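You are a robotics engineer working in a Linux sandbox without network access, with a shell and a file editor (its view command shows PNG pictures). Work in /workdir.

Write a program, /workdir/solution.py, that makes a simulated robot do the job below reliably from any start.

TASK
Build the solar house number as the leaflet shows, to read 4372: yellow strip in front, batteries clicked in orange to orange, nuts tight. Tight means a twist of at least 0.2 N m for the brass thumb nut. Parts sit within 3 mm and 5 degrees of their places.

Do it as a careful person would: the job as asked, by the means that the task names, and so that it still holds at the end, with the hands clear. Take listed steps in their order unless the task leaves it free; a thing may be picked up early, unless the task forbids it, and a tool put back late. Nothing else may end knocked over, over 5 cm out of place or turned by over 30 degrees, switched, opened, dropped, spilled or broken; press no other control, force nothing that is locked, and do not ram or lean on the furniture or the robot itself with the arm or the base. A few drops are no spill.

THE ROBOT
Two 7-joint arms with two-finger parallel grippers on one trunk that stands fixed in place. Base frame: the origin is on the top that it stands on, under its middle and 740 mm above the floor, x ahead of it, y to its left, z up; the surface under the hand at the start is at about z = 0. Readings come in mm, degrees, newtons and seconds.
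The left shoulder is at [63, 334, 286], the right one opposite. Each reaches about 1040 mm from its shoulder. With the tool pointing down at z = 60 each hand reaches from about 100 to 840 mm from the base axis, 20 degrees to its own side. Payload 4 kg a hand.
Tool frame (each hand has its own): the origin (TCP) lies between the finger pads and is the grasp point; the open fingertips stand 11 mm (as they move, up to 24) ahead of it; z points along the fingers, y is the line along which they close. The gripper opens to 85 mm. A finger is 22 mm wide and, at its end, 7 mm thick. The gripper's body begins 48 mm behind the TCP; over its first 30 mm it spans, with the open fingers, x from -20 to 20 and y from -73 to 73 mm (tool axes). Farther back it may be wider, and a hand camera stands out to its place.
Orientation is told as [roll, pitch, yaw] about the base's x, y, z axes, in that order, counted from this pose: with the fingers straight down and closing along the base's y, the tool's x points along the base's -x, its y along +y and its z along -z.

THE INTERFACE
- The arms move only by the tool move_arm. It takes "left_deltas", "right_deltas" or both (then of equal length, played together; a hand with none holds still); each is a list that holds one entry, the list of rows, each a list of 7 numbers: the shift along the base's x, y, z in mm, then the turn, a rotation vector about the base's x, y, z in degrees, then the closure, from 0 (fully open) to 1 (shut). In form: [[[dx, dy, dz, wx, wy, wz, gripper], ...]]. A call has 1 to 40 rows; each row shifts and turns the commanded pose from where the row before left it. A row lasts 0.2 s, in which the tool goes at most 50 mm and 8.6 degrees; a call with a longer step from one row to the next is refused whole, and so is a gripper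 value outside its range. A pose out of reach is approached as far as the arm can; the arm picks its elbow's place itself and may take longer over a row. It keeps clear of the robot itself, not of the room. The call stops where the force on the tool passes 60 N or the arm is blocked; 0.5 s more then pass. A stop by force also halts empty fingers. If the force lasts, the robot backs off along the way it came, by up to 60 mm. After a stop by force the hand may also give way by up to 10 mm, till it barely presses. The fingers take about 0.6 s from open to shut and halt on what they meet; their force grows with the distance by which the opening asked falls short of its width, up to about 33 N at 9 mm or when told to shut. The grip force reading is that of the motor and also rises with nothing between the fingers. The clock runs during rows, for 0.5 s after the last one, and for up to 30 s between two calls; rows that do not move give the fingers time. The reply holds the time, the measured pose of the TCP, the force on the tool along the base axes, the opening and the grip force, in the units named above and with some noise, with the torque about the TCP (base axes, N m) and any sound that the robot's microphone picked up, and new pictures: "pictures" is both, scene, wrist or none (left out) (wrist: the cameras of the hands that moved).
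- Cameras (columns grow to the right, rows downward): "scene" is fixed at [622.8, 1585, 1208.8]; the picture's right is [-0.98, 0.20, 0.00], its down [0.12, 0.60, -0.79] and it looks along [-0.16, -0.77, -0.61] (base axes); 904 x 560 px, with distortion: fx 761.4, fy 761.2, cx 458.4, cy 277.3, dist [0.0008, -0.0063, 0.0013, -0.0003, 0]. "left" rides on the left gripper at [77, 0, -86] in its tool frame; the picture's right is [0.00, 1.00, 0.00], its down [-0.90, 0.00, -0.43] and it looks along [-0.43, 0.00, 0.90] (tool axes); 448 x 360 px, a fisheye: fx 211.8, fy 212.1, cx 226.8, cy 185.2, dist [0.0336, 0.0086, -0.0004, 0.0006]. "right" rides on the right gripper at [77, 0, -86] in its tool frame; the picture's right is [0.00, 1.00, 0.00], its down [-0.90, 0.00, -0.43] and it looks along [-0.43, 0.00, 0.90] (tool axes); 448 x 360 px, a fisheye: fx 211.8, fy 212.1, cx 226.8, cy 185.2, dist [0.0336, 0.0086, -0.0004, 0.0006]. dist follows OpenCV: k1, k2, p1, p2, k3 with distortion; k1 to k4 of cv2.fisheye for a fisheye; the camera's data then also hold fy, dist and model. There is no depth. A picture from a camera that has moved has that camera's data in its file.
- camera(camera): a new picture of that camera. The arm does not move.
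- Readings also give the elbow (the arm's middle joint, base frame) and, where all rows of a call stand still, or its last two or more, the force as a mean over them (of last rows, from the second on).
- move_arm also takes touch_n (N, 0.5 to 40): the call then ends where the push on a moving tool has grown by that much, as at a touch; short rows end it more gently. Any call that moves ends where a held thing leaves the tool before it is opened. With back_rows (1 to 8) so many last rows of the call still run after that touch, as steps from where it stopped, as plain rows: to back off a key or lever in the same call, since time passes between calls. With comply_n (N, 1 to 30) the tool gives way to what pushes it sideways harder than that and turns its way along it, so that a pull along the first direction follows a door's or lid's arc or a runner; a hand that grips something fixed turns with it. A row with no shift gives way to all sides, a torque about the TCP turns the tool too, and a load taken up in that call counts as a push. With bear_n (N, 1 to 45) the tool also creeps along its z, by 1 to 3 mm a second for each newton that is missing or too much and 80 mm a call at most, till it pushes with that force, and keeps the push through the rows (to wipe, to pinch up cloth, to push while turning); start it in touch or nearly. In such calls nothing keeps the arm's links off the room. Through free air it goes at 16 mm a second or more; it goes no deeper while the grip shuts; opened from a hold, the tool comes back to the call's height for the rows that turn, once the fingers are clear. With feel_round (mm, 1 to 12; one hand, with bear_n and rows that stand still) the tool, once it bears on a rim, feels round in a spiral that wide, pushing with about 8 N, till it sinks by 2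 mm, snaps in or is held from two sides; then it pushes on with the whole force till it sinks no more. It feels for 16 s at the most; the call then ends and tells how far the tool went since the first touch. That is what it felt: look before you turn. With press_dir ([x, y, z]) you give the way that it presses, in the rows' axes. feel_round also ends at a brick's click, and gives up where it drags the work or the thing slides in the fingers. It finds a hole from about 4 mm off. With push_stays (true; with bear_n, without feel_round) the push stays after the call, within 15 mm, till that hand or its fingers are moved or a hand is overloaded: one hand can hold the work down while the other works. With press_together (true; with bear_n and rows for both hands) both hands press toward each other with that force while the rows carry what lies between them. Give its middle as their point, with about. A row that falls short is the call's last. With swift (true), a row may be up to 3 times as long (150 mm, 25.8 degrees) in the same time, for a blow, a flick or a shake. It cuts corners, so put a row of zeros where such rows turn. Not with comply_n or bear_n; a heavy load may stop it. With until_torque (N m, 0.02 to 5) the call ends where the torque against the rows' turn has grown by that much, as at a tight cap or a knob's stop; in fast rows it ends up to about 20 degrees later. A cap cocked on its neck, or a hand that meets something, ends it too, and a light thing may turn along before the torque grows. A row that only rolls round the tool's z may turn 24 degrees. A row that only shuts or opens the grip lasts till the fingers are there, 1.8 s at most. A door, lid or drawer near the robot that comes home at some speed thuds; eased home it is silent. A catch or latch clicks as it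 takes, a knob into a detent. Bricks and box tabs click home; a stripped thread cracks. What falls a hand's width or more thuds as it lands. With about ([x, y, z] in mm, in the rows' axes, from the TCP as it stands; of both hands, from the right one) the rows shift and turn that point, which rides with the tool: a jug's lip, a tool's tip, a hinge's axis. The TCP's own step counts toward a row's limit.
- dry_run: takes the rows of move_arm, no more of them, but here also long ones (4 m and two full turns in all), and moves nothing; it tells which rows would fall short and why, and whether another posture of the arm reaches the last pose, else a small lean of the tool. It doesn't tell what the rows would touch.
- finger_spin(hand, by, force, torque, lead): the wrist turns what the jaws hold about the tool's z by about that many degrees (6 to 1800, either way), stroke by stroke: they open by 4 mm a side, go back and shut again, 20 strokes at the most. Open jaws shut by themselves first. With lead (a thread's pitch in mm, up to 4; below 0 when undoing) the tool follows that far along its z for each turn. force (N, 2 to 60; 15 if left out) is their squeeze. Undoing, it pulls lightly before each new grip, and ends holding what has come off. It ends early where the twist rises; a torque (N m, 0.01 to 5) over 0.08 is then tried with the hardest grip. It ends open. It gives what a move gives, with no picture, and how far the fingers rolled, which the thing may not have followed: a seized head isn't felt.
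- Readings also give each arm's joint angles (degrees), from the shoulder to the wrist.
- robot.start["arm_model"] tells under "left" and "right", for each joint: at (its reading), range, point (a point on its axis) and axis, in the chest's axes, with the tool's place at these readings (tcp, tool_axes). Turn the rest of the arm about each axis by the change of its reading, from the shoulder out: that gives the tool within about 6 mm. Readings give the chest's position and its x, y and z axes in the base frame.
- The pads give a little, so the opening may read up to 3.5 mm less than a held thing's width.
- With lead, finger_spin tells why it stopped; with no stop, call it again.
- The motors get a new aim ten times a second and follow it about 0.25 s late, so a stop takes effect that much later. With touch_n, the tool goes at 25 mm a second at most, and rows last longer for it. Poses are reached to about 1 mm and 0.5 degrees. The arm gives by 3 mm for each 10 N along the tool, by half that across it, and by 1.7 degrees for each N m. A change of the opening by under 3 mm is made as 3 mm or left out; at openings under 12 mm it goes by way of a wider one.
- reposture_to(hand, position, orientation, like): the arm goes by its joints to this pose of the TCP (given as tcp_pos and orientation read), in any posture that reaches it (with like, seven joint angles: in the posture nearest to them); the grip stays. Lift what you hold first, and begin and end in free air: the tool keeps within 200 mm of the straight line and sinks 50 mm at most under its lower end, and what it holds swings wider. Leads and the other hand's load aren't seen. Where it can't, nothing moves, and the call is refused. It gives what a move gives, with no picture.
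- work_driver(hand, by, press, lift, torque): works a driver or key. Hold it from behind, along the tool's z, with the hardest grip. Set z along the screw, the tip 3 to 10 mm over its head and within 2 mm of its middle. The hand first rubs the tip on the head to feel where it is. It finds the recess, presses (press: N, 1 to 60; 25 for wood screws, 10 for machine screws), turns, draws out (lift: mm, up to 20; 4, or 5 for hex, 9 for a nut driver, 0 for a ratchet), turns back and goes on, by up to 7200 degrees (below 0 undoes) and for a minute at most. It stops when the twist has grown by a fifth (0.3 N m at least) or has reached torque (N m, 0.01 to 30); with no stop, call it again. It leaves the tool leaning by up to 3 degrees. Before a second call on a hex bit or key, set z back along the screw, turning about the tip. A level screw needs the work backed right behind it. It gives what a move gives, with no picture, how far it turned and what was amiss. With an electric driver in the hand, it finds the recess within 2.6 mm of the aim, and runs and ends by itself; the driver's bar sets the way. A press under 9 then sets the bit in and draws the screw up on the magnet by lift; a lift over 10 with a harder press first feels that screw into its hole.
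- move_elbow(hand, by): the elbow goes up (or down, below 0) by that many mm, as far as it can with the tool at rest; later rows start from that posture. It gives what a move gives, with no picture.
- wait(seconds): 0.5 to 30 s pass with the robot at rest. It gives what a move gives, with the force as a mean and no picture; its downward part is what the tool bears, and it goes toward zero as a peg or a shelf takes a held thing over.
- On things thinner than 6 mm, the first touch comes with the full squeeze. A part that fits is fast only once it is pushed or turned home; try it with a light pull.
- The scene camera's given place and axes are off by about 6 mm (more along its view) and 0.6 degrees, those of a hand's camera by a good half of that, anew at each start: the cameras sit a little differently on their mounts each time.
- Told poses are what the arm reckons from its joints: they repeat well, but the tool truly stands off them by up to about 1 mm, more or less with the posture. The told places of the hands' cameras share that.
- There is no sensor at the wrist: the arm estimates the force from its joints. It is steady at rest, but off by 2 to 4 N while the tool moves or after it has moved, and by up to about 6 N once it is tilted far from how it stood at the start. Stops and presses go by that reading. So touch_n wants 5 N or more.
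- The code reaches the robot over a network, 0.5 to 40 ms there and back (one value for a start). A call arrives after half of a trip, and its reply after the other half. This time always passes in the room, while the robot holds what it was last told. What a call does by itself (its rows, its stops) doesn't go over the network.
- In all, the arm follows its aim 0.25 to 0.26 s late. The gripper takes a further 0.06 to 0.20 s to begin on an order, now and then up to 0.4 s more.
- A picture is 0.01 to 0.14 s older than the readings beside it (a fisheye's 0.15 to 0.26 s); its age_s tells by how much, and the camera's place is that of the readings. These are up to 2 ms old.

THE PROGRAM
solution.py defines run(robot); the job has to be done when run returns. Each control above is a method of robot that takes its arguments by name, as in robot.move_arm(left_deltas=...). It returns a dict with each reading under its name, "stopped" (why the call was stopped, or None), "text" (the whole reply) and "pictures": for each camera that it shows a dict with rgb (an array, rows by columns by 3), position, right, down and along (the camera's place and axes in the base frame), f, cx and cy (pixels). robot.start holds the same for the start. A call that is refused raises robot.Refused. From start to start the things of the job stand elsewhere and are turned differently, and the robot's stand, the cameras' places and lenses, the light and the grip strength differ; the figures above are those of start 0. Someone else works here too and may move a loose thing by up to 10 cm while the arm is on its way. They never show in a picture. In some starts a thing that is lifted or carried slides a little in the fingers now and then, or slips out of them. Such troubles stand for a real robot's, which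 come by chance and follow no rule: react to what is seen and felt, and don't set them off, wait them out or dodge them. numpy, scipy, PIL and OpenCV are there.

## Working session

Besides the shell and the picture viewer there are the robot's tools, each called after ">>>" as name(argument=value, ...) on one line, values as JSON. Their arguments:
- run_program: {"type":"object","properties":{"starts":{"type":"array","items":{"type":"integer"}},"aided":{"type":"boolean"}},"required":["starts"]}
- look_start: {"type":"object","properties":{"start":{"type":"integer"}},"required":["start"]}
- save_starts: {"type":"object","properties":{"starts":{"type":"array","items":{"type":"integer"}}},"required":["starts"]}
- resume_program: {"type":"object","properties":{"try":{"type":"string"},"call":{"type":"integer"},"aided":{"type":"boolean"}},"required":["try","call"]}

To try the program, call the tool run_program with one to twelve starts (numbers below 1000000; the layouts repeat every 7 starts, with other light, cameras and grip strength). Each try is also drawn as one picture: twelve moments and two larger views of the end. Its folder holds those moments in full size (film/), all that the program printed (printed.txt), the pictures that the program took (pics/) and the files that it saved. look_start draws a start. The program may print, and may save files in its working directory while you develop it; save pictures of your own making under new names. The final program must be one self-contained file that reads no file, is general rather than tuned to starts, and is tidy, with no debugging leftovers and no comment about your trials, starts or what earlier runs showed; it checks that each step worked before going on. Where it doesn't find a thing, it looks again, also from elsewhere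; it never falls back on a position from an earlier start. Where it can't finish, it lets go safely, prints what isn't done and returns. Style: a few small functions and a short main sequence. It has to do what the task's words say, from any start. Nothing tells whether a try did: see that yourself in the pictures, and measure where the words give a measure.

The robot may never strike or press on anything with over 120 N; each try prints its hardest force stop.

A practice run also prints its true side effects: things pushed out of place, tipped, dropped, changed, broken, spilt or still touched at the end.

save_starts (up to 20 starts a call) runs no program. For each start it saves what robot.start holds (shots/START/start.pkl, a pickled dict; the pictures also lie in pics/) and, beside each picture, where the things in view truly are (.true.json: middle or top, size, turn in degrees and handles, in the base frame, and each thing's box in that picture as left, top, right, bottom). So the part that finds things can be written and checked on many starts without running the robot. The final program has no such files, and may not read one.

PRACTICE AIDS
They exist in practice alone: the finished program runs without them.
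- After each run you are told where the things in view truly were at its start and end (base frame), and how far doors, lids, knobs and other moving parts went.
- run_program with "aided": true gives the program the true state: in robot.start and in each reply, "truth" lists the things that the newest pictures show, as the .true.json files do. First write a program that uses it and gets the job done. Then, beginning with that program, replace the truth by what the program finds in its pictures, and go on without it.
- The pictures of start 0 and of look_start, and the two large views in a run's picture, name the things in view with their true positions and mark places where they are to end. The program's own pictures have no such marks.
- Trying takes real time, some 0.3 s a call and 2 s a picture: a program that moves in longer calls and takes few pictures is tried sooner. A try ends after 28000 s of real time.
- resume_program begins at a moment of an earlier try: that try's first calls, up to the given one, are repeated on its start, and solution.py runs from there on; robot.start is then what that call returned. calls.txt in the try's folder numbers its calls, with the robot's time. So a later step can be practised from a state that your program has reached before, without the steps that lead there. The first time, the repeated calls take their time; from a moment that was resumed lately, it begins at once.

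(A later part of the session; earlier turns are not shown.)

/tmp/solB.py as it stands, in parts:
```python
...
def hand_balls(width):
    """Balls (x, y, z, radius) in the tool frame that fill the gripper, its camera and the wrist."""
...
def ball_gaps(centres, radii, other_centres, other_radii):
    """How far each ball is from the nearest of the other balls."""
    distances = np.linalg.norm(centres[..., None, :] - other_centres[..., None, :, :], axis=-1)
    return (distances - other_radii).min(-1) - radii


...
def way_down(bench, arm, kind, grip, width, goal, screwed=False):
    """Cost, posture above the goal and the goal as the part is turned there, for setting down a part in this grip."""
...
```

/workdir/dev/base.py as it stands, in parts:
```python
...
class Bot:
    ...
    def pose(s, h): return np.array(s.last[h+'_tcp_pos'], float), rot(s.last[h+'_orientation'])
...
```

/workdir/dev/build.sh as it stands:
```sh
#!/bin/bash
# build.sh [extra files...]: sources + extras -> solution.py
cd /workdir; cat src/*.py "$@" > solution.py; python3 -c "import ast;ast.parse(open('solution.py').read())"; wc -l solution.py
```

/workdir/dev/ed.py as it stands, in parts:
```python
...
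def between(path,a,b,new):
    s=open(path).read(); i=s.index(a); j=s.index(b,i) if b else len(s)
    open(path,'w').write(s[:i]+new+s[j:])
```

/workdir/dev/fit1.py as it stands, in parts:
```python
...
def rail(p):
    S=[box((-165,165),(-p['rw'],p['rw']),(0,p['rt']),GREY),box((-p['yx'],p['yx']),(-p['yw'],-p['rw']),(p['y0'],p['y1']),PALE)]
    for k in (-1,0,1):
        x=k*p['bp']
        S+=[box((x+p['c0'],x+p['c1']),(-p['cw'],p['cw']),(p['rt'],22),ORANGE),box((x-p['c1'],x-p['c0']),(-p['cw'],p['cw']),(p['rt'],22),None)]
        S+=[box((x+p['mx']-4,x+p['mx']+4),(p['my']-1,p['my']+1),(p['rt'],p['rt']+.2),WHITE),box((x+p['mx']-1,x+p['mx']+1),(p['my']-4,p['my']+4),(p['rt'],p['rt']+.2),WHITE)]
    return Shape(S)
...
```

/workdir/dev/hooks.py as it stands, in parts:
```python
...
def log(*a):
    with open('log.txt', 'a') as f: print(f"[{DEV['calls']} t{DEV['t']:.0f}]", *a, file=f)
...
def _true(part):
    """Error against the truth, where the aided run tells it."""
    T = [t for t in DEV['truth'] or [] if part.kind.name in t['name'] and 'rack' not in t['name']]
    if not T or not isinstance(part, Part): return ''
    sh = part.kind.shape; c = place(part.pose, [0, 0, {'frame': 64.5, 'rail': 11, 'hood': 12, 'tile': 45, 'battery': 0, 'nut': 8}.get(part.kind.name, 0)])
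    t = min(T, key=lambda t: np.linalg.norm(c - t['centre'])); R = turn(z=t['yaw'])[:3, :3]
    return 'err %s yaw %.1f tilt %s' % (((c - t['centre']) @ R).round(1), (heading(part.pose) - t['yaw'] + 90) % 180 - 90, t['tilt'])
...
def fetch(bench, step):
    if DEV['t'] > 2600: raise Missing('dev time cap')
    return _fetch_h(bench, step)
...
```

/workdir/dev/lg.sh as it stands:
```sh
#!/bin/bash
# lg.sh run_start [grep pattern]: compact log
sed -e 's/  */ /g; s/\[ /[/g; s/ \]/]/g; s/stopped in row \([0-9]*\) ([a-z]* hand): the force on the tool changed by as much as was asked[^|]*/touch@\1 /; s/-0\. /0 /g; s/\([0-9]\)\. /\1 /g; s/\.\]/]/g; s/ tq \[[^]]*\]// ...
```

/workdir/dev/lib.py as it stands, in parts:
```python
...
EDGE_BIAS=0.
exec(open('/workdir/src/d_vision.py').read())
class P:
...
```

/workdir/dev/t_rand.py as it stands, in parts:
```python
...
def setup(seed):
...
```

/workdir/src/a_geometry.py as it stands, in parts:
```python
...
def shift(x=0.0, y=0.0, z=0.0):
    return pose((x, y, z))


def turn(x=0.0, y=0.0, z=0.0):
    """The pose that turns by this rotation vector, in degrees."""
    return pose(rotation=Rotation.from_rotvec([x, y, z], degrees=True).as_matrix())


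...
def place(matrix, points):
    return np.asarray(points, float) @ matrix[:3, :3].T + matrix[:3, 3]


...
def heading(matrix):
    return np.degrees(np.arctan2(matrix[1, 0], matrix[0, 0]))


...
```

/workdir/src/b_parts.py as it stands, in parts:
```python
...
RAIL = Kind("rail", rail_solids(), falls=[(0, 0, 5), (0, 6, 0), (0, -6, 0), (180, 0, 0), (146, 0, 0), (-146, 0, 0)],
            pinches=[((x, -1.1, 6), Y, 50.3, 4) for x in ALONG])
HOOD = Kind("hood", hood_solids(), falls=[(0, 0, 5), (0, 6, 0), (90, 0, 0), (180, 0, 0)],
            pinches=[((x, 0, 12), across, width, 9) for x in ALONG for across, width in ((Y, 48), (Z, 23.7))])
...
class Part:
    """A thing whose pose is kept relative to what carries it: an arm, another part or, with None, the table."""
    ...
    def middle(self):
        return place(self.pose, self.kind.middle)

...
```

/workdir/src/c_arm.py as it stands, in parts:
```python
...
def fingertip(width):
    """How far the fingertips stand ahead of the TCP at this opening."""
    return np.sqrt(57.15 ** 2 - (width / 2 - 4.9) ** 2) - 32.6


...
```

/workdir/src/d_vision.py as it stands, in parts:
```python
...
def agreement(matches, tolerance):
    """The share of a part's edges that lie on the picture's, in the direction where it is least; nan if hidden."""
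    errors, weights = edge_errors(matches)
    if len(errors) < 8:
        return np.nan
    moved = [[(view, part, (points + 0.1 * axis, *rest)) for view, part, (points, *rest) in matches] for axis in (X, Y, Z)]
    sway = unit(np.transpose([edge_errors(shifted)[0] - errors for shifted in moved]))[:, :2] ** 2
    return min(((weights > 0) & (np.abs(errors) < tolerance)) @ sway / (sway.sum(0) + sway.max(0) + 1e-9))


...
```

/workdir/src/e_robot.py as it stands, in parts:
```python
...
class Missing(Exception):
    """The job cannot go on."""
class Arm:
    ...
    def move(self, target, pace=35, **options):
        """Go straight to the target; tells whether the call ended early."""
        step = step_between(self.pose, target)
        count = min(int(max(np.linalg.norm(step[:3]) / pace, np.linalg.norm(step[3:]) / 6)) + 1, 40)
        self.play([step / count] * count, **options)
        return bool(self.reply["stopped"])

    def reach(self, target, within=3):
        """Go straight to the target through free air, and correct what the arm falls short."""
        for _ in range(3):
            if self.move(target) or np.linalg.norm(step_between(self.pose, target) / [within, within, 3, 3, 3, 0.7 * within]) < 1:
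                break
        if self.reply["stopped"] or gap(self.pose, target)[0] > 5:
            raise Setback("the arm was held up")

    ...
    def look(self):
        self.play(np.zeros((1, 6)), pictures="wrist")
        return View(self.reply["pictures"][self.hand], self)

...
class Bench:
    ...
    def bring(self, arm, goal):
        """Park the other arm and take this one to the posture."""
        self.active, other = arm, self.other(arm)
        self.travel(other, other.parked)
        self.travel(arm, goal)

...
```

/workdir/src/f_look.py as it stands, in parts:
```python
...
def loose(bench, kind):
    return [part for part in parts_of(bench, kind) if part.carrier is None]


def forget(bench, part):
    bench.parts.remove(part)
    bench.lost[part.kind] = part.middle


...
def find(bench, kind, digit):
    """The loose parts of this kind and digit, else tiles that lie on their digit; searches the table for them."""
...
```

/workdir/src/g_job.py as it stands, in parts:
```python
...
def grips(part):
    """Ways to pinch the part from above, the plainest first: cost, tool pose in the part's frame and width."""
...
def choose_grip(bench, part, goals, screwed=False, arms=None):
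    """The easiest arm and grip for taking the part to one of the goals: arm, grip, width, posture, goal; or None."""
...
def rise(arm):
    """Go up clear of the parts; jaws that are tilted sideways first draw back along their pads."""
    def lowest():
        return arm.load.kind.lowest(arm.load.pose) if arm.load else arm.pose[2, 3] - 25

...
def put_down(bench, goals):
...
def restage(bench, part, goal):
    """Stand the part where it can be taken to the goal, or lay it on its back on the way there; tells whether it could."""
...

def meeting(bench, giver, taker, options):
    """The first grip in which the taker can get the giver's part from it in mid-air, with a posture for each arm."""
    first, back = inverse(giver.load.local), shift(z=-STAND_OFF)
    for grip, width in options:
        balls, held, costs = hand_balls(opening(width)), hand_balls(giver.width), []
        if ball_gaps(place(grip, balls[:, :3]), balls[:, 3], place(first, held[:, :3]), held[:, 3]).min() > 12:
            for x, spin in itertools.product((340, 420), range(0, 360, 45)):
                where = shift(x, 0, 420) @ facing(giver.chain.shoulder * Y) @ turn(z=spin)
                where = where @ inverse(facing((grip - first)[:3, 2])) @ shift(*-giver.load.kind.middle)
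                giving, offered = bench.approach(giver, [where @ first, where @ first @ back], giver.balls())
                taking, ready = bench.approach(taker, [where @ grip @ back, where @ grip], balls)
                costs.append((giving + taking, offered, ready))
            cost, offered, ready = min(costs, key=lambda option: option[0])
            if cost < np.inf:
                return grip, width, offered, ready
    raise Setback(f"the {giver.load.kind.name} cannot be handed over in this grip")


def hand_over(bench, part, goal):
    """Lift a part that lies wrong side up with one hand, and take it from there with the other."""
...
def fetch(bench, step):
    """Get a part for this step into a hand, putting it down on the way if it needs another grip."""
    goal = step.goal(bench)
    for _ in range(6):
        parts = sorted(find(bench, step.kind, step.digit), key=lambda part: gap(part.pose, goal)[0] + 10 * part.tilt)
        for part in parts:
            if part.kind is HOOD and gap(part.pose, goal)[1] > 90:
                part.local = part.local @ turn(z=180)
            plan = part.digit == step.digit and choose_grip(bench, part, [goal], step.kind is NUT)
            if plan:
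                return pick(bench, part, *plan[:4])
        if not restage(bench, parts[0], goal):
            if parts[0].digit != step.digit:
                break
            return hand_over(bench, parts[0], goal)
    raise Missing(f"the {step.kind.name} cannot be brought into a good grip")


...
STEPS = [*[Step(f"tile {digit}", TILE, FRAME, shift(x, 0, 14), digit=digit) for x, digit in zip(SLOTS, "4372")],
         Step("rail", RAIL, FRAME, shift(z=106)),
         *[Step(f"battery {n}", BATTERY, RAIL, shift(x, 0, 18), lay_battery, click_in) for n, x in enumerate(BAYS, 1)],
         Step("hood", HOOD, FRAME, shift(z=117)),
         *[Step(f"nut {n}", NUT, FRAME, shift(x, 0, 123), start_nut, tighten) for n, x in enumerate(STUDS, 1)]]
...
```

View /workdir/v/m.png

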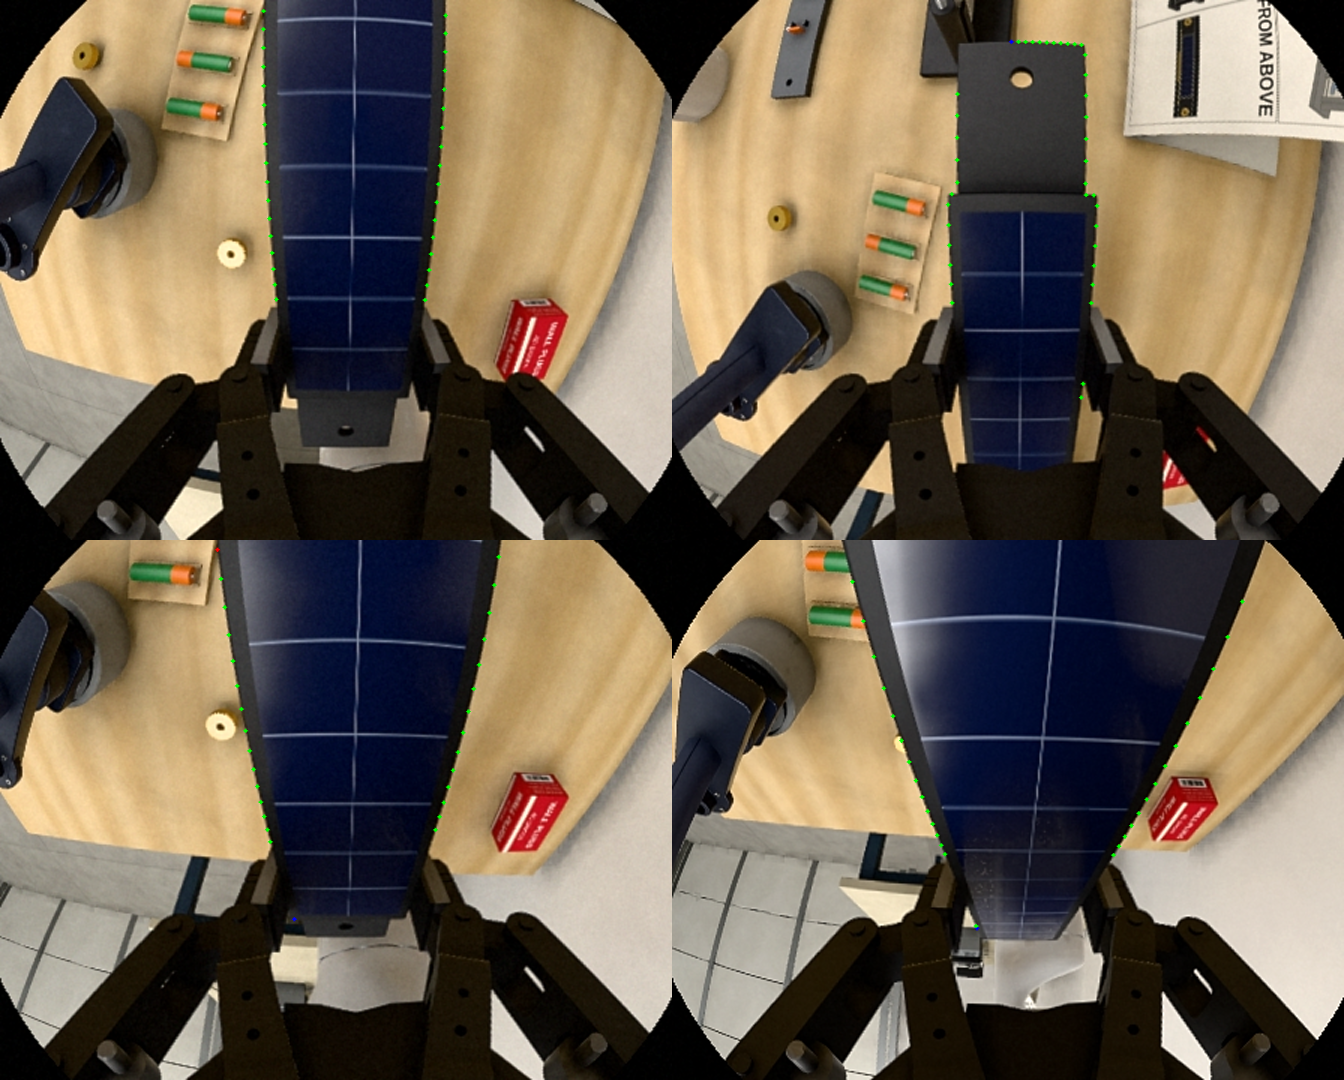

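```bash
cd /workdir; export OMP_NUM_THREADS=1 OPENBLAS_NUM_THREADS=1; python3 - <<'EOF'
import sys; sys.path.insert(0,'dev'); from ed import *
sub('src/d_vision.py',[('''    return min(((weights > 0) & (np.abs(errors) < tolerance)) @ sway / (sway.sum(0) + sway.max(0) + 1e-9))
''','''    shares = ((weights > 0) & (np.abs(errors) < tolerance)) @ sway / (sway.sum(0) + sway.max(0) + 1e-9)
    return min(shares[sway.sum(0) > 2.5], default=np.nan)
''')])
sub('src/g_job.py',[('''def meeting(bench, giver, taker, options):''','''def rock_level(bench, rail):
    """Press down the raised edge of a rail that lies overturned and tipped, so that it comes to rest on its contacts."""
    level = Part(RAIL, shift(*rail.middle[:2], 25) @ turn(z=heading(rail.pose)) @ turn(x=180))
    forget(bench, rail)
    plan = choose_grip(bench, level, [level.pose])
    if not plan:
        raise Missing("the rail is out of reach")
    arm, grip, _, posture, _ = plan
    arm.grip(0)
    bench.bring(arm, posture)
    tips = shift(y=17 * np.sign(rail.pose[2, 1]), z=4 - fingertip(0) + fingertip(50))
    arm.reach(shift(z=30) @ level.pose @ tips @ grip)
    arm.move(level.pose @ tips @ grip, 3, touch_n=12)
    rise(arm)


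def meeting(bench, giver, taker, options):'''),
('''        if not restage(bench, parts[0], goal):
''','''        if step.kind is RAIL and 120 < parts[0].tilt < 165:
            rock_level(bench, parts[0])
        elif not restage(bench, parts[0], goal):
''')])
EOF
python3 - <<'EOF'
import sys; sys.path.insert(0,'/workdir/dev'); from off import *
w=turn(x=146)@shift(*-RAIL.middle); T=shift(z=-RAIL.lowest(w))@w
print('middle',place(T,RAIL.middle),'row2',T[2,:3]); C=place(T,[(0,y,z) for y in (-24,24) for z in (0,11)]); print(C); print('contacts',place(T,[(0,-7.8,22),(0,7.8,22)]))
level=Part(RAIL,shift(0,0,25)@turn(x=180)); g=grips(level)[0][1]; tips=shift(y=17*np.sign(T[2,1]),z=4-fingertip(0)+fingertip(50)); print(place(level.pose@tips@g,(0,0,fingertip(0))))
EOF
(python3 dev/t_track.py 020_start0 020_start1 020_start5 020_start6 > /tmp/tt.txt 2>&1; cat /tmp/tt.txt)
```

```text
middle [ 0.    0.   12.88] row2 [ 0.    0.56 -0.83]
[[  0.    25.07   9.18]
 [  0.    18.92   0.06]
 [  0.   -14.73  36.02]
 [  0.   -20.88  26.9 ]]
contacts [[  0.    -0.67   0.  ]
 [  0.   -13.6    8.72]]
[  0.   -15.9   10.94]
frame under rail hi        n  3 min 0.64 (s0 v27) med 0.79 mean [ 0.4 -0.1 -0.5  0. ] sd [0.5 1.2 0.  0.2]
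frame under tile hi        n 13 min 0.89 (s1 v24) med 0.95 mean [ 0.1 -0.  -0.5 -0.2] sd [0.4 0.8 0.  0.3]
frame under tile lo        n 15 min 0.67 (s5 v26) med 0.88 mean [ 0.2 -0.  -0.5 -0.1] sd [0.4 0.6 0.  0.3]
load battery hi            n 13 min 0.74 (s0 v36) med 0.83 mean [ 0.8  0.1 -0.5 -0. ] sd [0.6 0.4 0.5 0.4]
load battery lo            n 14 min 0.63 (s1 v33) med 0.78 mean [ 0.6  0.3 -0.3  0. ] sd [0.9 0.3 0.5 0.3]
load hood hi               n  4 min 0.75 (s5 v57) med 0.80 mean [ 0.  -0.   0.3 -0.1] sd [0.3 0.3 0.5 0.3]
load hood lo               n  4 min 0.80 (s0 v52) med 0.80 mean [ 0.1  0.1 -0.4 -0. ] sd [0.4 0.2 0.4 0.2]
load nut hi                n 14 min 0.65 (s1 v67) med 0.90 mean [ -0.6   0.5  -0.1 -19. ] sd [ 0.7  1.1  1.5 40.8]
load nut lo                n  9 min 0.57 (s1 v68) med 0.89 mean [ -0.1   0.2  -0.4 -20.8] sd [ 0.6  0.5  1.2 42.8]
load rail hi               n  3 min 0.94 (s0 v27) med 0.95 mean [-0.   1.6 -0.2 -0.3] sd [0.4 0.2 0.1 0.2]
load rail lo               n 11 min 0.86 (s0 v33) med 0.91 mean [ 0.1  1.1 -0.2  0.1] sd [0.4 0.2 0.4 0.2]
load tile hi               n 13 min 0.84 (s6 v16) med 0.91 mean [ 0.2  0.6  0.7 -0. ] sd [0.4 0.4 0.3 0.4]
load tile lo               n 15 min 0.88 (s6 v17) med 0.91 mean [0.3 0.5 0.9 0. ] sd [0.5 0.3 0.4 0.5]
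loose battery hi           n 12 min 0.69 (s0 v34) med 0.94 mean [0.4 0.  0.  0. ] sd [0.4 0.6 0.  0.5]
loose battery lo           n 12 min 0.60 (s5 v51) med 0.69 mean [0.6 0.  0.  1. ] sd [0.4 0.9 0.  1.7]
loose hood hi              n  4 min 0.94 (s6 v46) med 0.94 mean [-0.5  0.1  0.   0.1] sd [0.6 0.2 0.  0.3]
loose hood lo              n  4 min 0.73 (s6 v47) med 0.86 mean [-0.5  0.1 -0.   0.1] sd [0.6 0.2 0.  0.2]
loose nut hi               n 13 min 0.78 (s1 v56) med 0.85 mean [ -0.   -0.4   0.  -21.7] sd [ 0.9  0.6  0.  43. ]
loose nut lo               n 13 min 0.75 (s0 v54) med 0.87 mean [ -0.2  -0.2   0.  -21.7] sd [ 1.1  0.9  0.  43. ]
loose rail hi              n  4 min 0.97 (s0 v25) med 0.98 mean [-0.3  1.5 -0.   0.1] sd [0.1 0.3 0.  0.2]
loose rail lo              n  4 min 0.91 (s1 v27) med 0.97 mean [-0.2  1.5 -0.   0.1] sd [0.1 0.2 0.  0.2]
loose tile hi              n 17 min 0.69 (s1 v13) med 0.85 mean [-0.3  0.8 -0.  -0.1] sd [0.5 0.4 0.  0.4]
loose tile lo              n 16 min 0.73 (s5 v24) med 0.88 mean [-0.2  0.7 -0.   0. ] sd [0.4 0.6 0.  0.6]
moved frame (0, 15)            n 31 max 0.24 (v29) med 0.10 nan 0
moved frame (25, 0)            n 31 max 0.24 (v23) med 0.00 nan 0
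moved loose battery (0, 15)    n 24 max 0.44 (v45) med 0.06 nan 0
moved loose battery (20, 0)    n 24 max 0.21 (v45) med 0.06 nan 0
moved loose hood (0, 15)       n  8 max 0.19 (v46) med 0.01 nan 0
moved loose hood (20, 0)       n  8 max 0.85 (v46) med 0.00 nan 0
moved loose nut (0, 15)        n 26 max 0.33 (v62) med 0.13 nan 0
moved loose nut (20, 0)        n 26 max 0.28 (v65) med 0.11 nan 0
moved loose rail (0, 15)       n  8 max 0.08 (v26) med 0.04 nan 0
moved loose rail (20, 0)       n  8 max 0.19 (v31) med 0.03 nan 0
moved loose tile (0, 15)       n 33 max 0.00 (v18) med 0.00 nan 0
moved loose tile (20, 0)       n 33 max 0.55 (v13) med 0.00 nan 0
moved rail (0, 15)             n 54 max 0.28 (v52) med 0.03 nan 3
moved rail (25, 0)             n 54 max 0.65 (v66) med 0.03 nan 3
rail under battery hi      n 13 min 0.94 (s0 v36) med 0.97 mean [ 0.   1.3 -0.1  0. ] sd [0.5 0.5 0.3 0.4]
rail under battery lo      n 14 min 0.92 (s5 v40) med 0.98 mean [-0.1  1.3 -0.1  0. ] sd [0.5 0.5 0.3 0.3]
rail under hood hi         n  4 min 0.83 (s0 v51) med 0.94 mean [-0.   1.1 -0.2 -0.1] sd [0.2 0.1 0.3 0.3]
rail under nut hi          n 14 min -1.00 (s0 v63) med 0.79 mean [ 0.3  1.4 -0.3 -0.1] sd [0.7 0.5 0.2 0.3]
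rail under nut lo          n  9 min 0.55 (s0 v68) med 0.79 mean [ 0.2  1.6 -0.3 -0.1] sd [0.8 0.4 0.2 0.2]
```

```bash
cd /workdir; python3 - <<'EOF'
import sys; sys.path.insert(0,'dev'); from ed import *
between('src/g_job.py','def rock_level','def meeting','''def rock_level(bench, rail):
    """Stroke over the raised edge of a rail that lies overturned and tipped, so that it rocks onto its contacts."""
    level = Part(RAIL, shift(*rail.middle[:2], 22) @ turn(z=heading(rail.pose)) @ turn(x=180))
    forget(bench, rail)
    plan = choose_grip(bench, level, [level.pose])
    if not plan:
        raise Missing("the rail is out of reach")
    arm, grip, _, posture, _ = plan
    arm.grip(0)
    bench.bring(arm, posture)
    for aside in np.array([-20, 25]) * np.sign(rail.pose[2, 1]):
        arm.move(shift(z=20) @ level.pose @ shift(y=aside) @ grip, touch_n=12)
    rise(arm)


''')
EOF
cat > /tmp/o.py <<'EOF'

NSTEPS = 1
_restore = restore
def restore(robot):
    b = _restore(robot); b.bare = [Part(RAIL, shift(260, 303) @ turn(z=-137))]
    level = Part(RAIL, shift(208, 358.5, 22) @ turn(z=-139.4) @ turn(x=180)); b.parts.append(level)
    arm, grip, _, posture, _ = choose_grip(b, level, [level.pose]); arm.grip(0); b.bring(arm, posture)
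    side = np.sign((level.pose[:3, 1]) @ [-1, 1, 0])
    for z, y in ((30, 20), (4, 20), (-2, 18), (30, 18)): arm.move(shift(z=z) @ level.pose @ shift(y=side * y) @ grip, 5, touch_n=10)
    rise(arm); arm.look(); log('tipped?', _true(level)); forget(b, level)
    return b
_take5 = take
def take(bench, arm, part, grip, width):
    log('take', arm.hand, 'x %.0f' % grip[0, 3], arm.joints.round(), arm.pose[:3, 3]); _take5(bench, arm, part, grip, width); log('took', arm.width, arm.force, _true(part))
EOF
python3 dev/mkresume.py 024_start42 30 "rail" /tmp/o.py
```

```text
1709 solution.py
call ['133'] t 242.5
```

>>> resume_program(try="024_start42", call=133, aided=true)

```text
start 42: the program ran to its end; ended at 476 s after 85 calls; force stops 0; side effects: none; picture: runs/028_start42/film.png
truly, at the start (base frame, mm): house number frame middle [395.0, 189.0, 65.0], turned -132.0 degrees; number four tile middle [659.0, 382.0, 53.0], turned -119.0 degrees; number three tile middle [545.0, 403.0, 53.0], turned -119.0 degrees; number seven tile middle [699.0, 452.0, 53.0], turned -119.0 degrees; number two tile middle [622.0, 539.0, 53.0], turned -119.0 degrees; lamp rail middle [260.0, 303.0, 11.0], turned -137.0 degrees; solar panel hood middle [186.0, -129.0, 12.0], turned -129.0 degrees; solar light battery middle [166.0, 15.0, 13.0], turned -55.0 degrees; solar light battery middle [132.0, -10.0, 13.0], turned 125.0 degrees; solar light battery middle [97.0, -34.0, 13.0], turned -55.0 degrees; brass thumb nut middle [50.0, 100.0, 8.0], turned -116.0 degrees; brass thumb nut middle [33.0, -153.0, 8.0], turned -134.0 degrees; leaflet middle [581.0, 19.0, 133.0], turned -134.0 degrees; number five tile middle [583.0, 471.0, 53.0], turned -119.0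 degrees; cell rest middle [132.0, -10.0, 4.0], turned -145.0 degrees; grooved tile rack middle [632.0, 444.0, 11.0], turned -119.0 degrees
truly, at the end (base frame, mm): house number frame middle [395.0, 189.0, 65.0], turned -132.0 degrees; number four tile middle [463.0, 265.0, 59.0], turned -132.0 degrees; number three tile middle [418.0, 215.0, 59.0], turned -132.0 degrees; number seven tile middle [372.0, 164.0, 59.0], turned -132.0 degrees; number two tile middle [326.0, 114.0, 59.0], turned -132.0 degrees; lamp rail middle [393.0, 191.0, 117.0], turned -132.0 degrees; solar panel hood middle [186.0, -129.0, 12.0], turned -129.0 degrees; solar light battery middle [166.0, 15.0, 13.0], turned -55.0 degrees; solar light battery middle [132.0, -10.0, 13.0], turned 125.0 degrees; solar light battery middle [97.0, -34.0, 13.0], turned -55.0 degrees; brass thumb nut middle [50.0, 100.0, 8.0], turned -116.0 degrees; brass thumb nut middle [33.0, -153.0, 8.0], turned -134.0 degrees; leaflet middle [581.0, 19.0, 133.0], turned -134.0 degrees; number five tile middle [583.0, 471.0, 53.0], turned -119.0 degrees; grooved tile rack middle [632.0, 444.0, 11.0], turned -119.0 degrees; cell rest middle [132.0, -10.0, 4.0], turned -145.0 degrees
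```

```bash
cd /workdir; dev/lg.sh 028_start42 "." 200 | cut -c1-190 | head -70
```

```text
[1 t244] route left [-36 28 1 103 -7 84 85] -> [-110 9 0 74 0 97 0] c 30 vias 0 cpu 0.1
[3 t250] route right [0 -15 0 97 0 99 0] -> [79 63 0 20 0 97 -38] c 30 vias 0 cpu 0.1
[11 t270] tipped? err [0.1 -8.8 -3] yaw -1.4 tilt 145
[11 t270] ===== rail
[11 t270] route right [80 69 -1 9 1 102 -40] -> [0 -15 0 96 0 99 0] c 30 vias 0 cpu 0.0
[13 t275] route left [-107 9 5 74 -1 97 1] -> [-95 2 0 133 -24 74 -61] c 30 vias 0 cpu 0.0
[16 t281] route left [-92 2 3 133 -24 74 -62] -> [88 -1 0 137 25 72 79] c 30 vias 1 cpu 0.2
[21 t293] route left [65 -1 -22 137 25 72 79] -> [21 17 0 111 12 85 31] c 30 vias 0 cpu 0.1
[23 t297] route left [21 17 1 111 12 84 31] -> [-46 28 0 103 -1 84 92] c 30 vias 0 cpu 0.1
[26 t302] spot rail [2, 3, 4, 5] [([214.0, 352.0, 15.0], -138, 144, None, 'new')] cpu 12
[26 t302] truth [('il', [214.0, 352.0, 14.0], -138.0, 145)]
[27 t316] route left [-45 28 1 103 -1 84 92] -> [-110 9 0 74 0 97 0] c 30 vias 0 cpu 0.1
[29 t322] route right [0 -15 0 97 0 99 0] -> [78 61 0 24 0 94 -36] c 30 vias 0 cpu 0.1
[34 t339] route right [76 57 -2 34 2 88 -35] -> [0 -15 0 96 0 99 0] c 30 vias 0 cpu 0.0
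[36 t344] route left [-106 9 6 74 -1 97 2] -> [-94 1 0 134 -25 73 -62] c 30 vias 0 cpu 0.0
[39 t349] route left [-91 1 3 134 -25 73 -62] -> [87 0 0 136 26 72 79] c 30 vias 1 cpu 0.2
[44 t363] route left [58 0 -28 136 26 72 79] -> [21 18 0 110 12 85 30] c 30 vias 0 cpu 0.1
[46 t368] route left [21 18 0 110 12 85 30] -> [-45 28 0 103 -2 84 91] c 30 vias 0 cpu 0.1
[49 t373] spot rail [6, 7, 8, 9] [([219.0, 347.0, 11.0], -138, 180, None, 'new')] cpu 21
[49 t373] truth [('il', [219.0, 346.0, 11.0], -138.0, 180)]
[49 t373] pick rail left lean 20 [-21 3 0 129 -8 67 -17]
[50 t404] route left [-45 28 0 103 -2 84 90] -> [-21 3 0 129 -8 67 -17] c 30 vias 0 cpu 0.1
[53 t412] fit v10 rail 0.95 d[-0.4 0 0 0 0 -0] err [-0.1 -1.8 0.2] yaw 0.1 tilt 180
[55 t414] fit v11 rail 0.96 d[0.6 0 0 0 0 -0] err [-0.6 -1.4 0.2] yaw 0.1 tilt 180
[55 t414] take left x -3 [-20 23 0 140 -12 36 -11] [220.8 347.9 80.4]
[58 t420] took 50.4 [0.2 -0.2 -2] err [-0.7 -1.3 0.2] yaw 0.1 tilt 180
[58 t420] route left [-19 3 2 129 -8 67 -17] -> [0 20 0 129 -99 86 -116] c 30 vias 1 cpu 0.4
[62 t430] route right [0 -15 0 97 0 99 0] -> [-18 16 0 139 -83 94 -110] c 30 vias 1 cpu 0.4
[65 t438] take right x -50 [-17 16 1 138 -83 95 -110] [352.5 -102 413]
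[67 t444] took 50.4 [-0.2 0.6 1.3] err [-0.8 -0.4 0.6] yaw -0.4 tilt 91
[69 t446] route left [-15 20 5 129 -83 97 -115] -> [-110 9 0 74 0 97 0] c 30 vias 0 cpu 0.1
[71 t454] route right [-2 16 -8 138 -104 82 -110] -> [48 56 0 38 0 86 0] c 30 vias 1 cpu 0.2
[75 t464] fit v12 rail 0.85 d[-0.5 0.2 -0.3 0.2 0.1 -0.2] err [0.1 1.2 0.6] yaw -0.0 tilt 1
[75 t464] fit v12 frame 0.69 d[-0.1 0.6 0 0 0 -0] err [-0.4 -1.8 -0.5] yaw -0.1 tilt 0
[78 t468] fit v13 rail 0.92 d[0 0 -0.1 0.2 0 0] err [-0.1 1.7 0.4] yaw -0.1 tilt 0
[81 t472] reply right [427.9 229.4 128.6] f [0.3, -0.5, -0.4] w 50.4 | touch@5 | 
[81 t472] touch 10 height 0.14 aside before [0.28 -0.19] after [0.48 0.01] f [0.3 -0.5 -0.4]
```

```bash
cd /workdir; dev/lg.sh 024_start33 "." 200 | awk '/===== hood/{p=1} p' | grep -v route | head -4; cat > /tmp/o.py <<'EOF'

NSTEPS = 1
_restore = restore
def restore(robot):
    b = _restore(robot); step = [s for s in STEPS if s.kind is HOOD][0]; home = loose(b, HOOD)[0].pose
    for rot in (180, 90):
        hood = find(b, HOOD, None)[0]; w = home @ turn(z=12) @ turn(x=rot) @ shift(*-HOOD.middle); w = shift(z=-HOOD.lowest(w)) @ w
        hand_over(b, hood, w); put_down(b, [w]); b.active.look(); log('LAID', rot, _true(hood)); forget(b, hood); b.bare = [Part(HOOD, home)]
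        if rot == 180:
            fetch(b, step); log('FETCHED'); put_down(b, [home, home @ turn(z=180)]); b.active.look(); log('BACK', _true(loose(b, HOOD)[0]))
    return b
_take5 = take
def take(bench, arm, part, grip, width):
    log('take', arm.hand, 'x %.0f' % grip[0, 3], arm.joints.round(), arm.pose[:3, 3]); _take5(bench, arm, part, grip, width); log('took', arm.width, arm.force, _true(part))
EOF
```

```text
[340 t612] ===== hood
[340 t612] pick hood left lean 0 [60 32 0 84 0 64 25]
[343 t617] fit v69 hood 0.94 d[0.1 0.1 0 0 0 -0.1] 
[345 t619] fit v70 hood 0.67 d[-0.3 -0.4 0 0 0 0] 
```

```bash
cd /workdir; python3 dev/mkresume.py 024_start33 69 "hood" /tmp/o.py
```

```text
1709 solution.py
call ['343'] t 616.8
```

```bash
cd /workdir; sed -i 's/    b = _restore(robot); step = /    b = _restore(robot); carry_out(b, STEPS[4]); step = /' /tmp/o.py; python3 dev/mkresume.py 024_start35 25 "hood" /tmp/o.py
```

```text
1709 solution.py
call ['108'] t 193.1
```

>>> resume_program(try="024_start35", call=108, aided=true)

```text
start 35: the program crashed; ended at 243 s after 32 calls; force stops 0; side effects: sign hood is still touched; picture: runs/029_start35/film.png
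truly, at the start (base frame, mm): house number frame middle [395.0, 189.0, 65.0], turned -132.0 degrees; number four tile middle [659.0, 382.0, 53.0], turned -119.0 degrees; number three tile middle [545.0, 403.0, 53.0], turned -119.0 degrees; number seven tile middle [699.0, 452.0, 53.0], turned -119.0 degrees; number two tile middle [622.0, 539.0, 53.0], turned -119.0 degrees; lamp rail middle [260.0, 303.0, 11.0], turned -137.0 degrees; solar panel hood middle [186.0, -129.0, 12.0], turned -129.0 degrees; solar light battery middle [166.0, 15.0, 13.0], turned -55.0 degrees; solar light battery middle [132.0, -10.0, 13.0], turned 125.0 degrees; solar light battery middle [97.0, -34.0, 13.0], turned -55.0 degrees; brass thumb nut middle [50.0, 100.0, 8.0], turned -116.0 degrees; brass thumb nut middle [33.0, -153.0, 8.0], turned -134.0 degrees; leaflet middle [581.0, 19.0, 133.0], turned -134.0 degrees; number five tile middle [583.0, 471.0, 53.0], turned -119.0 degrees; grooved tile rack middle [632.0, 444.0, 11.0], turned -119.0 degrees; cell rest middle [132.0, -10.0, 4.0], turned -145.0 degrees
truly, at the end (base frame, mm): house number frame middle [395.0, 189.0, 65.0], turned -132.0 degrees; number four tile middle [463.0, 266.0, 59.0], turned -132.0 degrees; number three tile middle [417.0, 214.0, 59.0], turned -133.0 degrees; number seven tile middle [372.0, 164.0, 59.0], turned -132.0 degrees; number two tile middle [326.0, 114.0, 59.0], turned -132.0 degrees; lamp rail middle [395.0, 191.0, 117.0], turned -132.0 degrees; solar panel hood middle [186.0, -129.0, 183.0], turned -129.0 degrees; solar light battery middle [166.0, 15.0, 13.0], turned -55.0 degrees; solar light battery middle [132.0, -10.0, 13.0], turned 125.0 degrees; solar light battery middle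 [97.0, -34.0, 13.0], turned -55.0 degrees; brass thumb nut middle [50.0, 100.0, 8.0], turned -116.0 degrees; brass thumb nut middle [33.0, -153.0, 8.0], turned -134.0 degrees; cell rest middle [132.0, -10.0, 4.0], turned -145.0 degrees; wall plug box middle [219.0, -431.0, 20.0], turned -128.0 degrees; leaflet middle [581.0, 19.0, 133.0], turned -134.0 degrees
Traceback (most recent call last):
  File "solution.py", line 1687, in run
    b=restore(robot); names=[s.name for s in STEPS]; i=names.index('hood')
  File "solution.py", line 1703, in restore
    hand_over(b, hood, w); put_down(b, [w]); b.active.look(); log('LAID', rot, _true(hood)); forget(b, hood); b.bare = [Part(HOOD, home)]
    ~~~~~~~~~^^^^^^^^^^^^
  File "solution.py", line 1351, in hand_over
    grip, width, offered, ready = meeting(bench, giver, taker, options)
                                  ~~~~~~~^^^^^^^^^^^^^^^^^^^^^^^^^^^^^^
  File "solution.py", line 1337, in meeting
    raise Setback(f"the {giver.load.kind.name} cannot be handed over in this grip")
<run_path>.Setback: the hood cannot be handed over in this grip
```

```bash
cd /workdir; export OMP_NUM_THREADS=1 OPENBLAS_NUM_THREADS=1; dev/lg.sh 029_start35 "pick|take|took|SETB" 200; dev/build.sh dev/hooks.py; cp solution.py /tmp/solB.py; cat > /tmp/t4.py <<'EOF'
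import sys; sys.path.insert(0,'/workdir/dev'); from t_rand import *
os.makedirs('/tmp/w/x',exist_ok=True); os.chdir('/tmp/w/x')
G,r,b=setup(0); globals().update({k:v for k,v in G.items() if not k.startswith('__')})
hood=loose(b,HOOD)[0]; home=hood.pose
for yaw,dx in ((12,0),(0,0),(0,60)):
  w=shift(dx,-dx)@home@turn(z=yaw)@turn(x=180)@shift(*-HOOD.middle); w=shift(z=-HOOD.lowest(w))@w
  for giver,taker in b.arms,b.arms[::-1]:
    plan=choose_grip(b,hood,[hood.pose],arms=[giver]); O=[(g,wd) for _,g,wd in grips(Part(HOOD,w)) if way_down(b,taker,HOOD,g,wd,w)[0]<np.inf]
    H=hand_balls(48); B=hand_balls(66)
    print(giver.hand,plan and plan[1][:3,3].round(),[(int(g[0,3]),int(ball_gaps(place(g,B[:,:3]),B[:,3],place(plan[1],H[:,:3]),H[:,3]).min())) for g,_ in O][:20])
EOF
SOL=/tmp/solB.py python3 /tmp/t4.py
```

```text
[0 t193] pick rail right lean 0 [72 56 0 37 0 87 -29]
[4 t197] take right x 0 [72 61 0 49 0 70 -29] [260.4 303 68]
[7 t202] took 50.4 [-0.2 -0.9 -1.9] err [-0.8 1.3 0.5] yaw -0.1 tilt 0
[18 t214] pick hood left lean 0 [74 29 0 90 0 61 54]
[28 t237] take left x 0 [73 39 -2 99 2 42 52] [186.6 -129.1 70.3]
[31 t243] took 48.1 [0 -0.4 -1.1] err [0.1 -0.3 0.1] yaw 0.3 tilt 0
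[31 t243] SETBACK the hood cannot be handed over in this grip
1667 solution.py
left [ 0.  0. 24.] [(0, 0), (0, 0), (-1, 0), (-1, 0), (-2, 0), (-2, 0), (-3, 0)]
right [-1. -0. 26.] [(0, 0), (0, 0), (0, 0), (0, 0), (0, 0), (0, 0), (1, 1), (-1, 0), (-1, 0), (1, 1), (-2, 1), (-2, 1), (-3, 0)]
left [ 0.  0. 24.] [(0, 0), (0, 0), (-19, 2), (-19, 2), (-1, 0), (-1, 0), (-20, 1), (-20, 1), (19, 3), (19, 3), (-2, 0), (-2, 0), (-49, 28), (-49, 28), (-21, 0), (-21, 0), (18, 3), (18, 3), (-50, 26), (-50, 26)]
right [-1. -0. 26.] [(0, 0), (0, 0), (0, 0), (0, 0), (0, 0), (0, 0), (-19, 3), (-19, 3), (19, 0), (19, 0), (1, 1), (-1, 0), (-1, 0), (1, 1), (-19, 5), (-20, 2), (-20, 2), (-19, 5), (20, 0), (19, 1)]
left [ 0.  0. 24.] []
right [-1. -0. 26.] []
```

```bash
cd /workdir; ls; ls src dev runs | head -100; wc -l src/*.py; cat dev/build.sh
```

```text
dev
pics
runs
shots
solution.py
src
start0
v
dev:
base.py
build.sh
cases.py
crop.py
e1.py
e2.py
e3.py
e4.py
e5.py
e6.py
ed.py
fake.py
fit1.pkl
fit1.py
fit2.py
hb.py
hooks.py
kin0.py
lg.sh
lg2.sh
lib.py
mkresume.py
model4.py
mont.py
mount4.pkl
moved.py
off.py
ortho.py
p1.py
p2.py
p3.py
p4.py
p5.py
p6.py
p7.py
proj.py
refit.py
s1.py
show.py
stats.pkl
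t1.py
t2.py
t_arm.py
t_bias.py
t_cal.py
t_fall.py
t_fall2.py
t_find.py
t_flip.py
t_hand.py
t_leaf.py
t_load.py
t_load.sh
t_load_sum.py
t_move.py
t_plan.py
t_rand.py
t_s1.py
t_track.py
t_why.py
vis0.py
x1.py
x2.py
x3.py
x4.py
x5.py

runs:
002_start4
003_start4
004_start2
005_start0
005_start11
005_start4
005_start9
006_start5
007_start4
008_start4
009_start4
010_start4
011_start4
012_start4
013_start4
014_start4
015_start4
016_start20
016_start21
016_start22
016_start23
016_start24
016_start25
016_start26
016_start27
016_start28
016_start29
016_start30
016_start31
017_start20
017_start21
  140 src/a_geometry.py
  117 src/b_parts.py
  125 src/c_arm.py
  295 src/d_vision.py
  220 src/e_robot.py
  225 src/f_look.py
  452 src/g_job.py
 1574 total
#!/bin/bash
# build.sh [extra files...]: sources + extras -> solution.py
cd /workdir; cat src/*.py "$@" > solution.py; python3 -c "import ast;ast.parse(open('solution.py').read())"; wc -l solution.py
```

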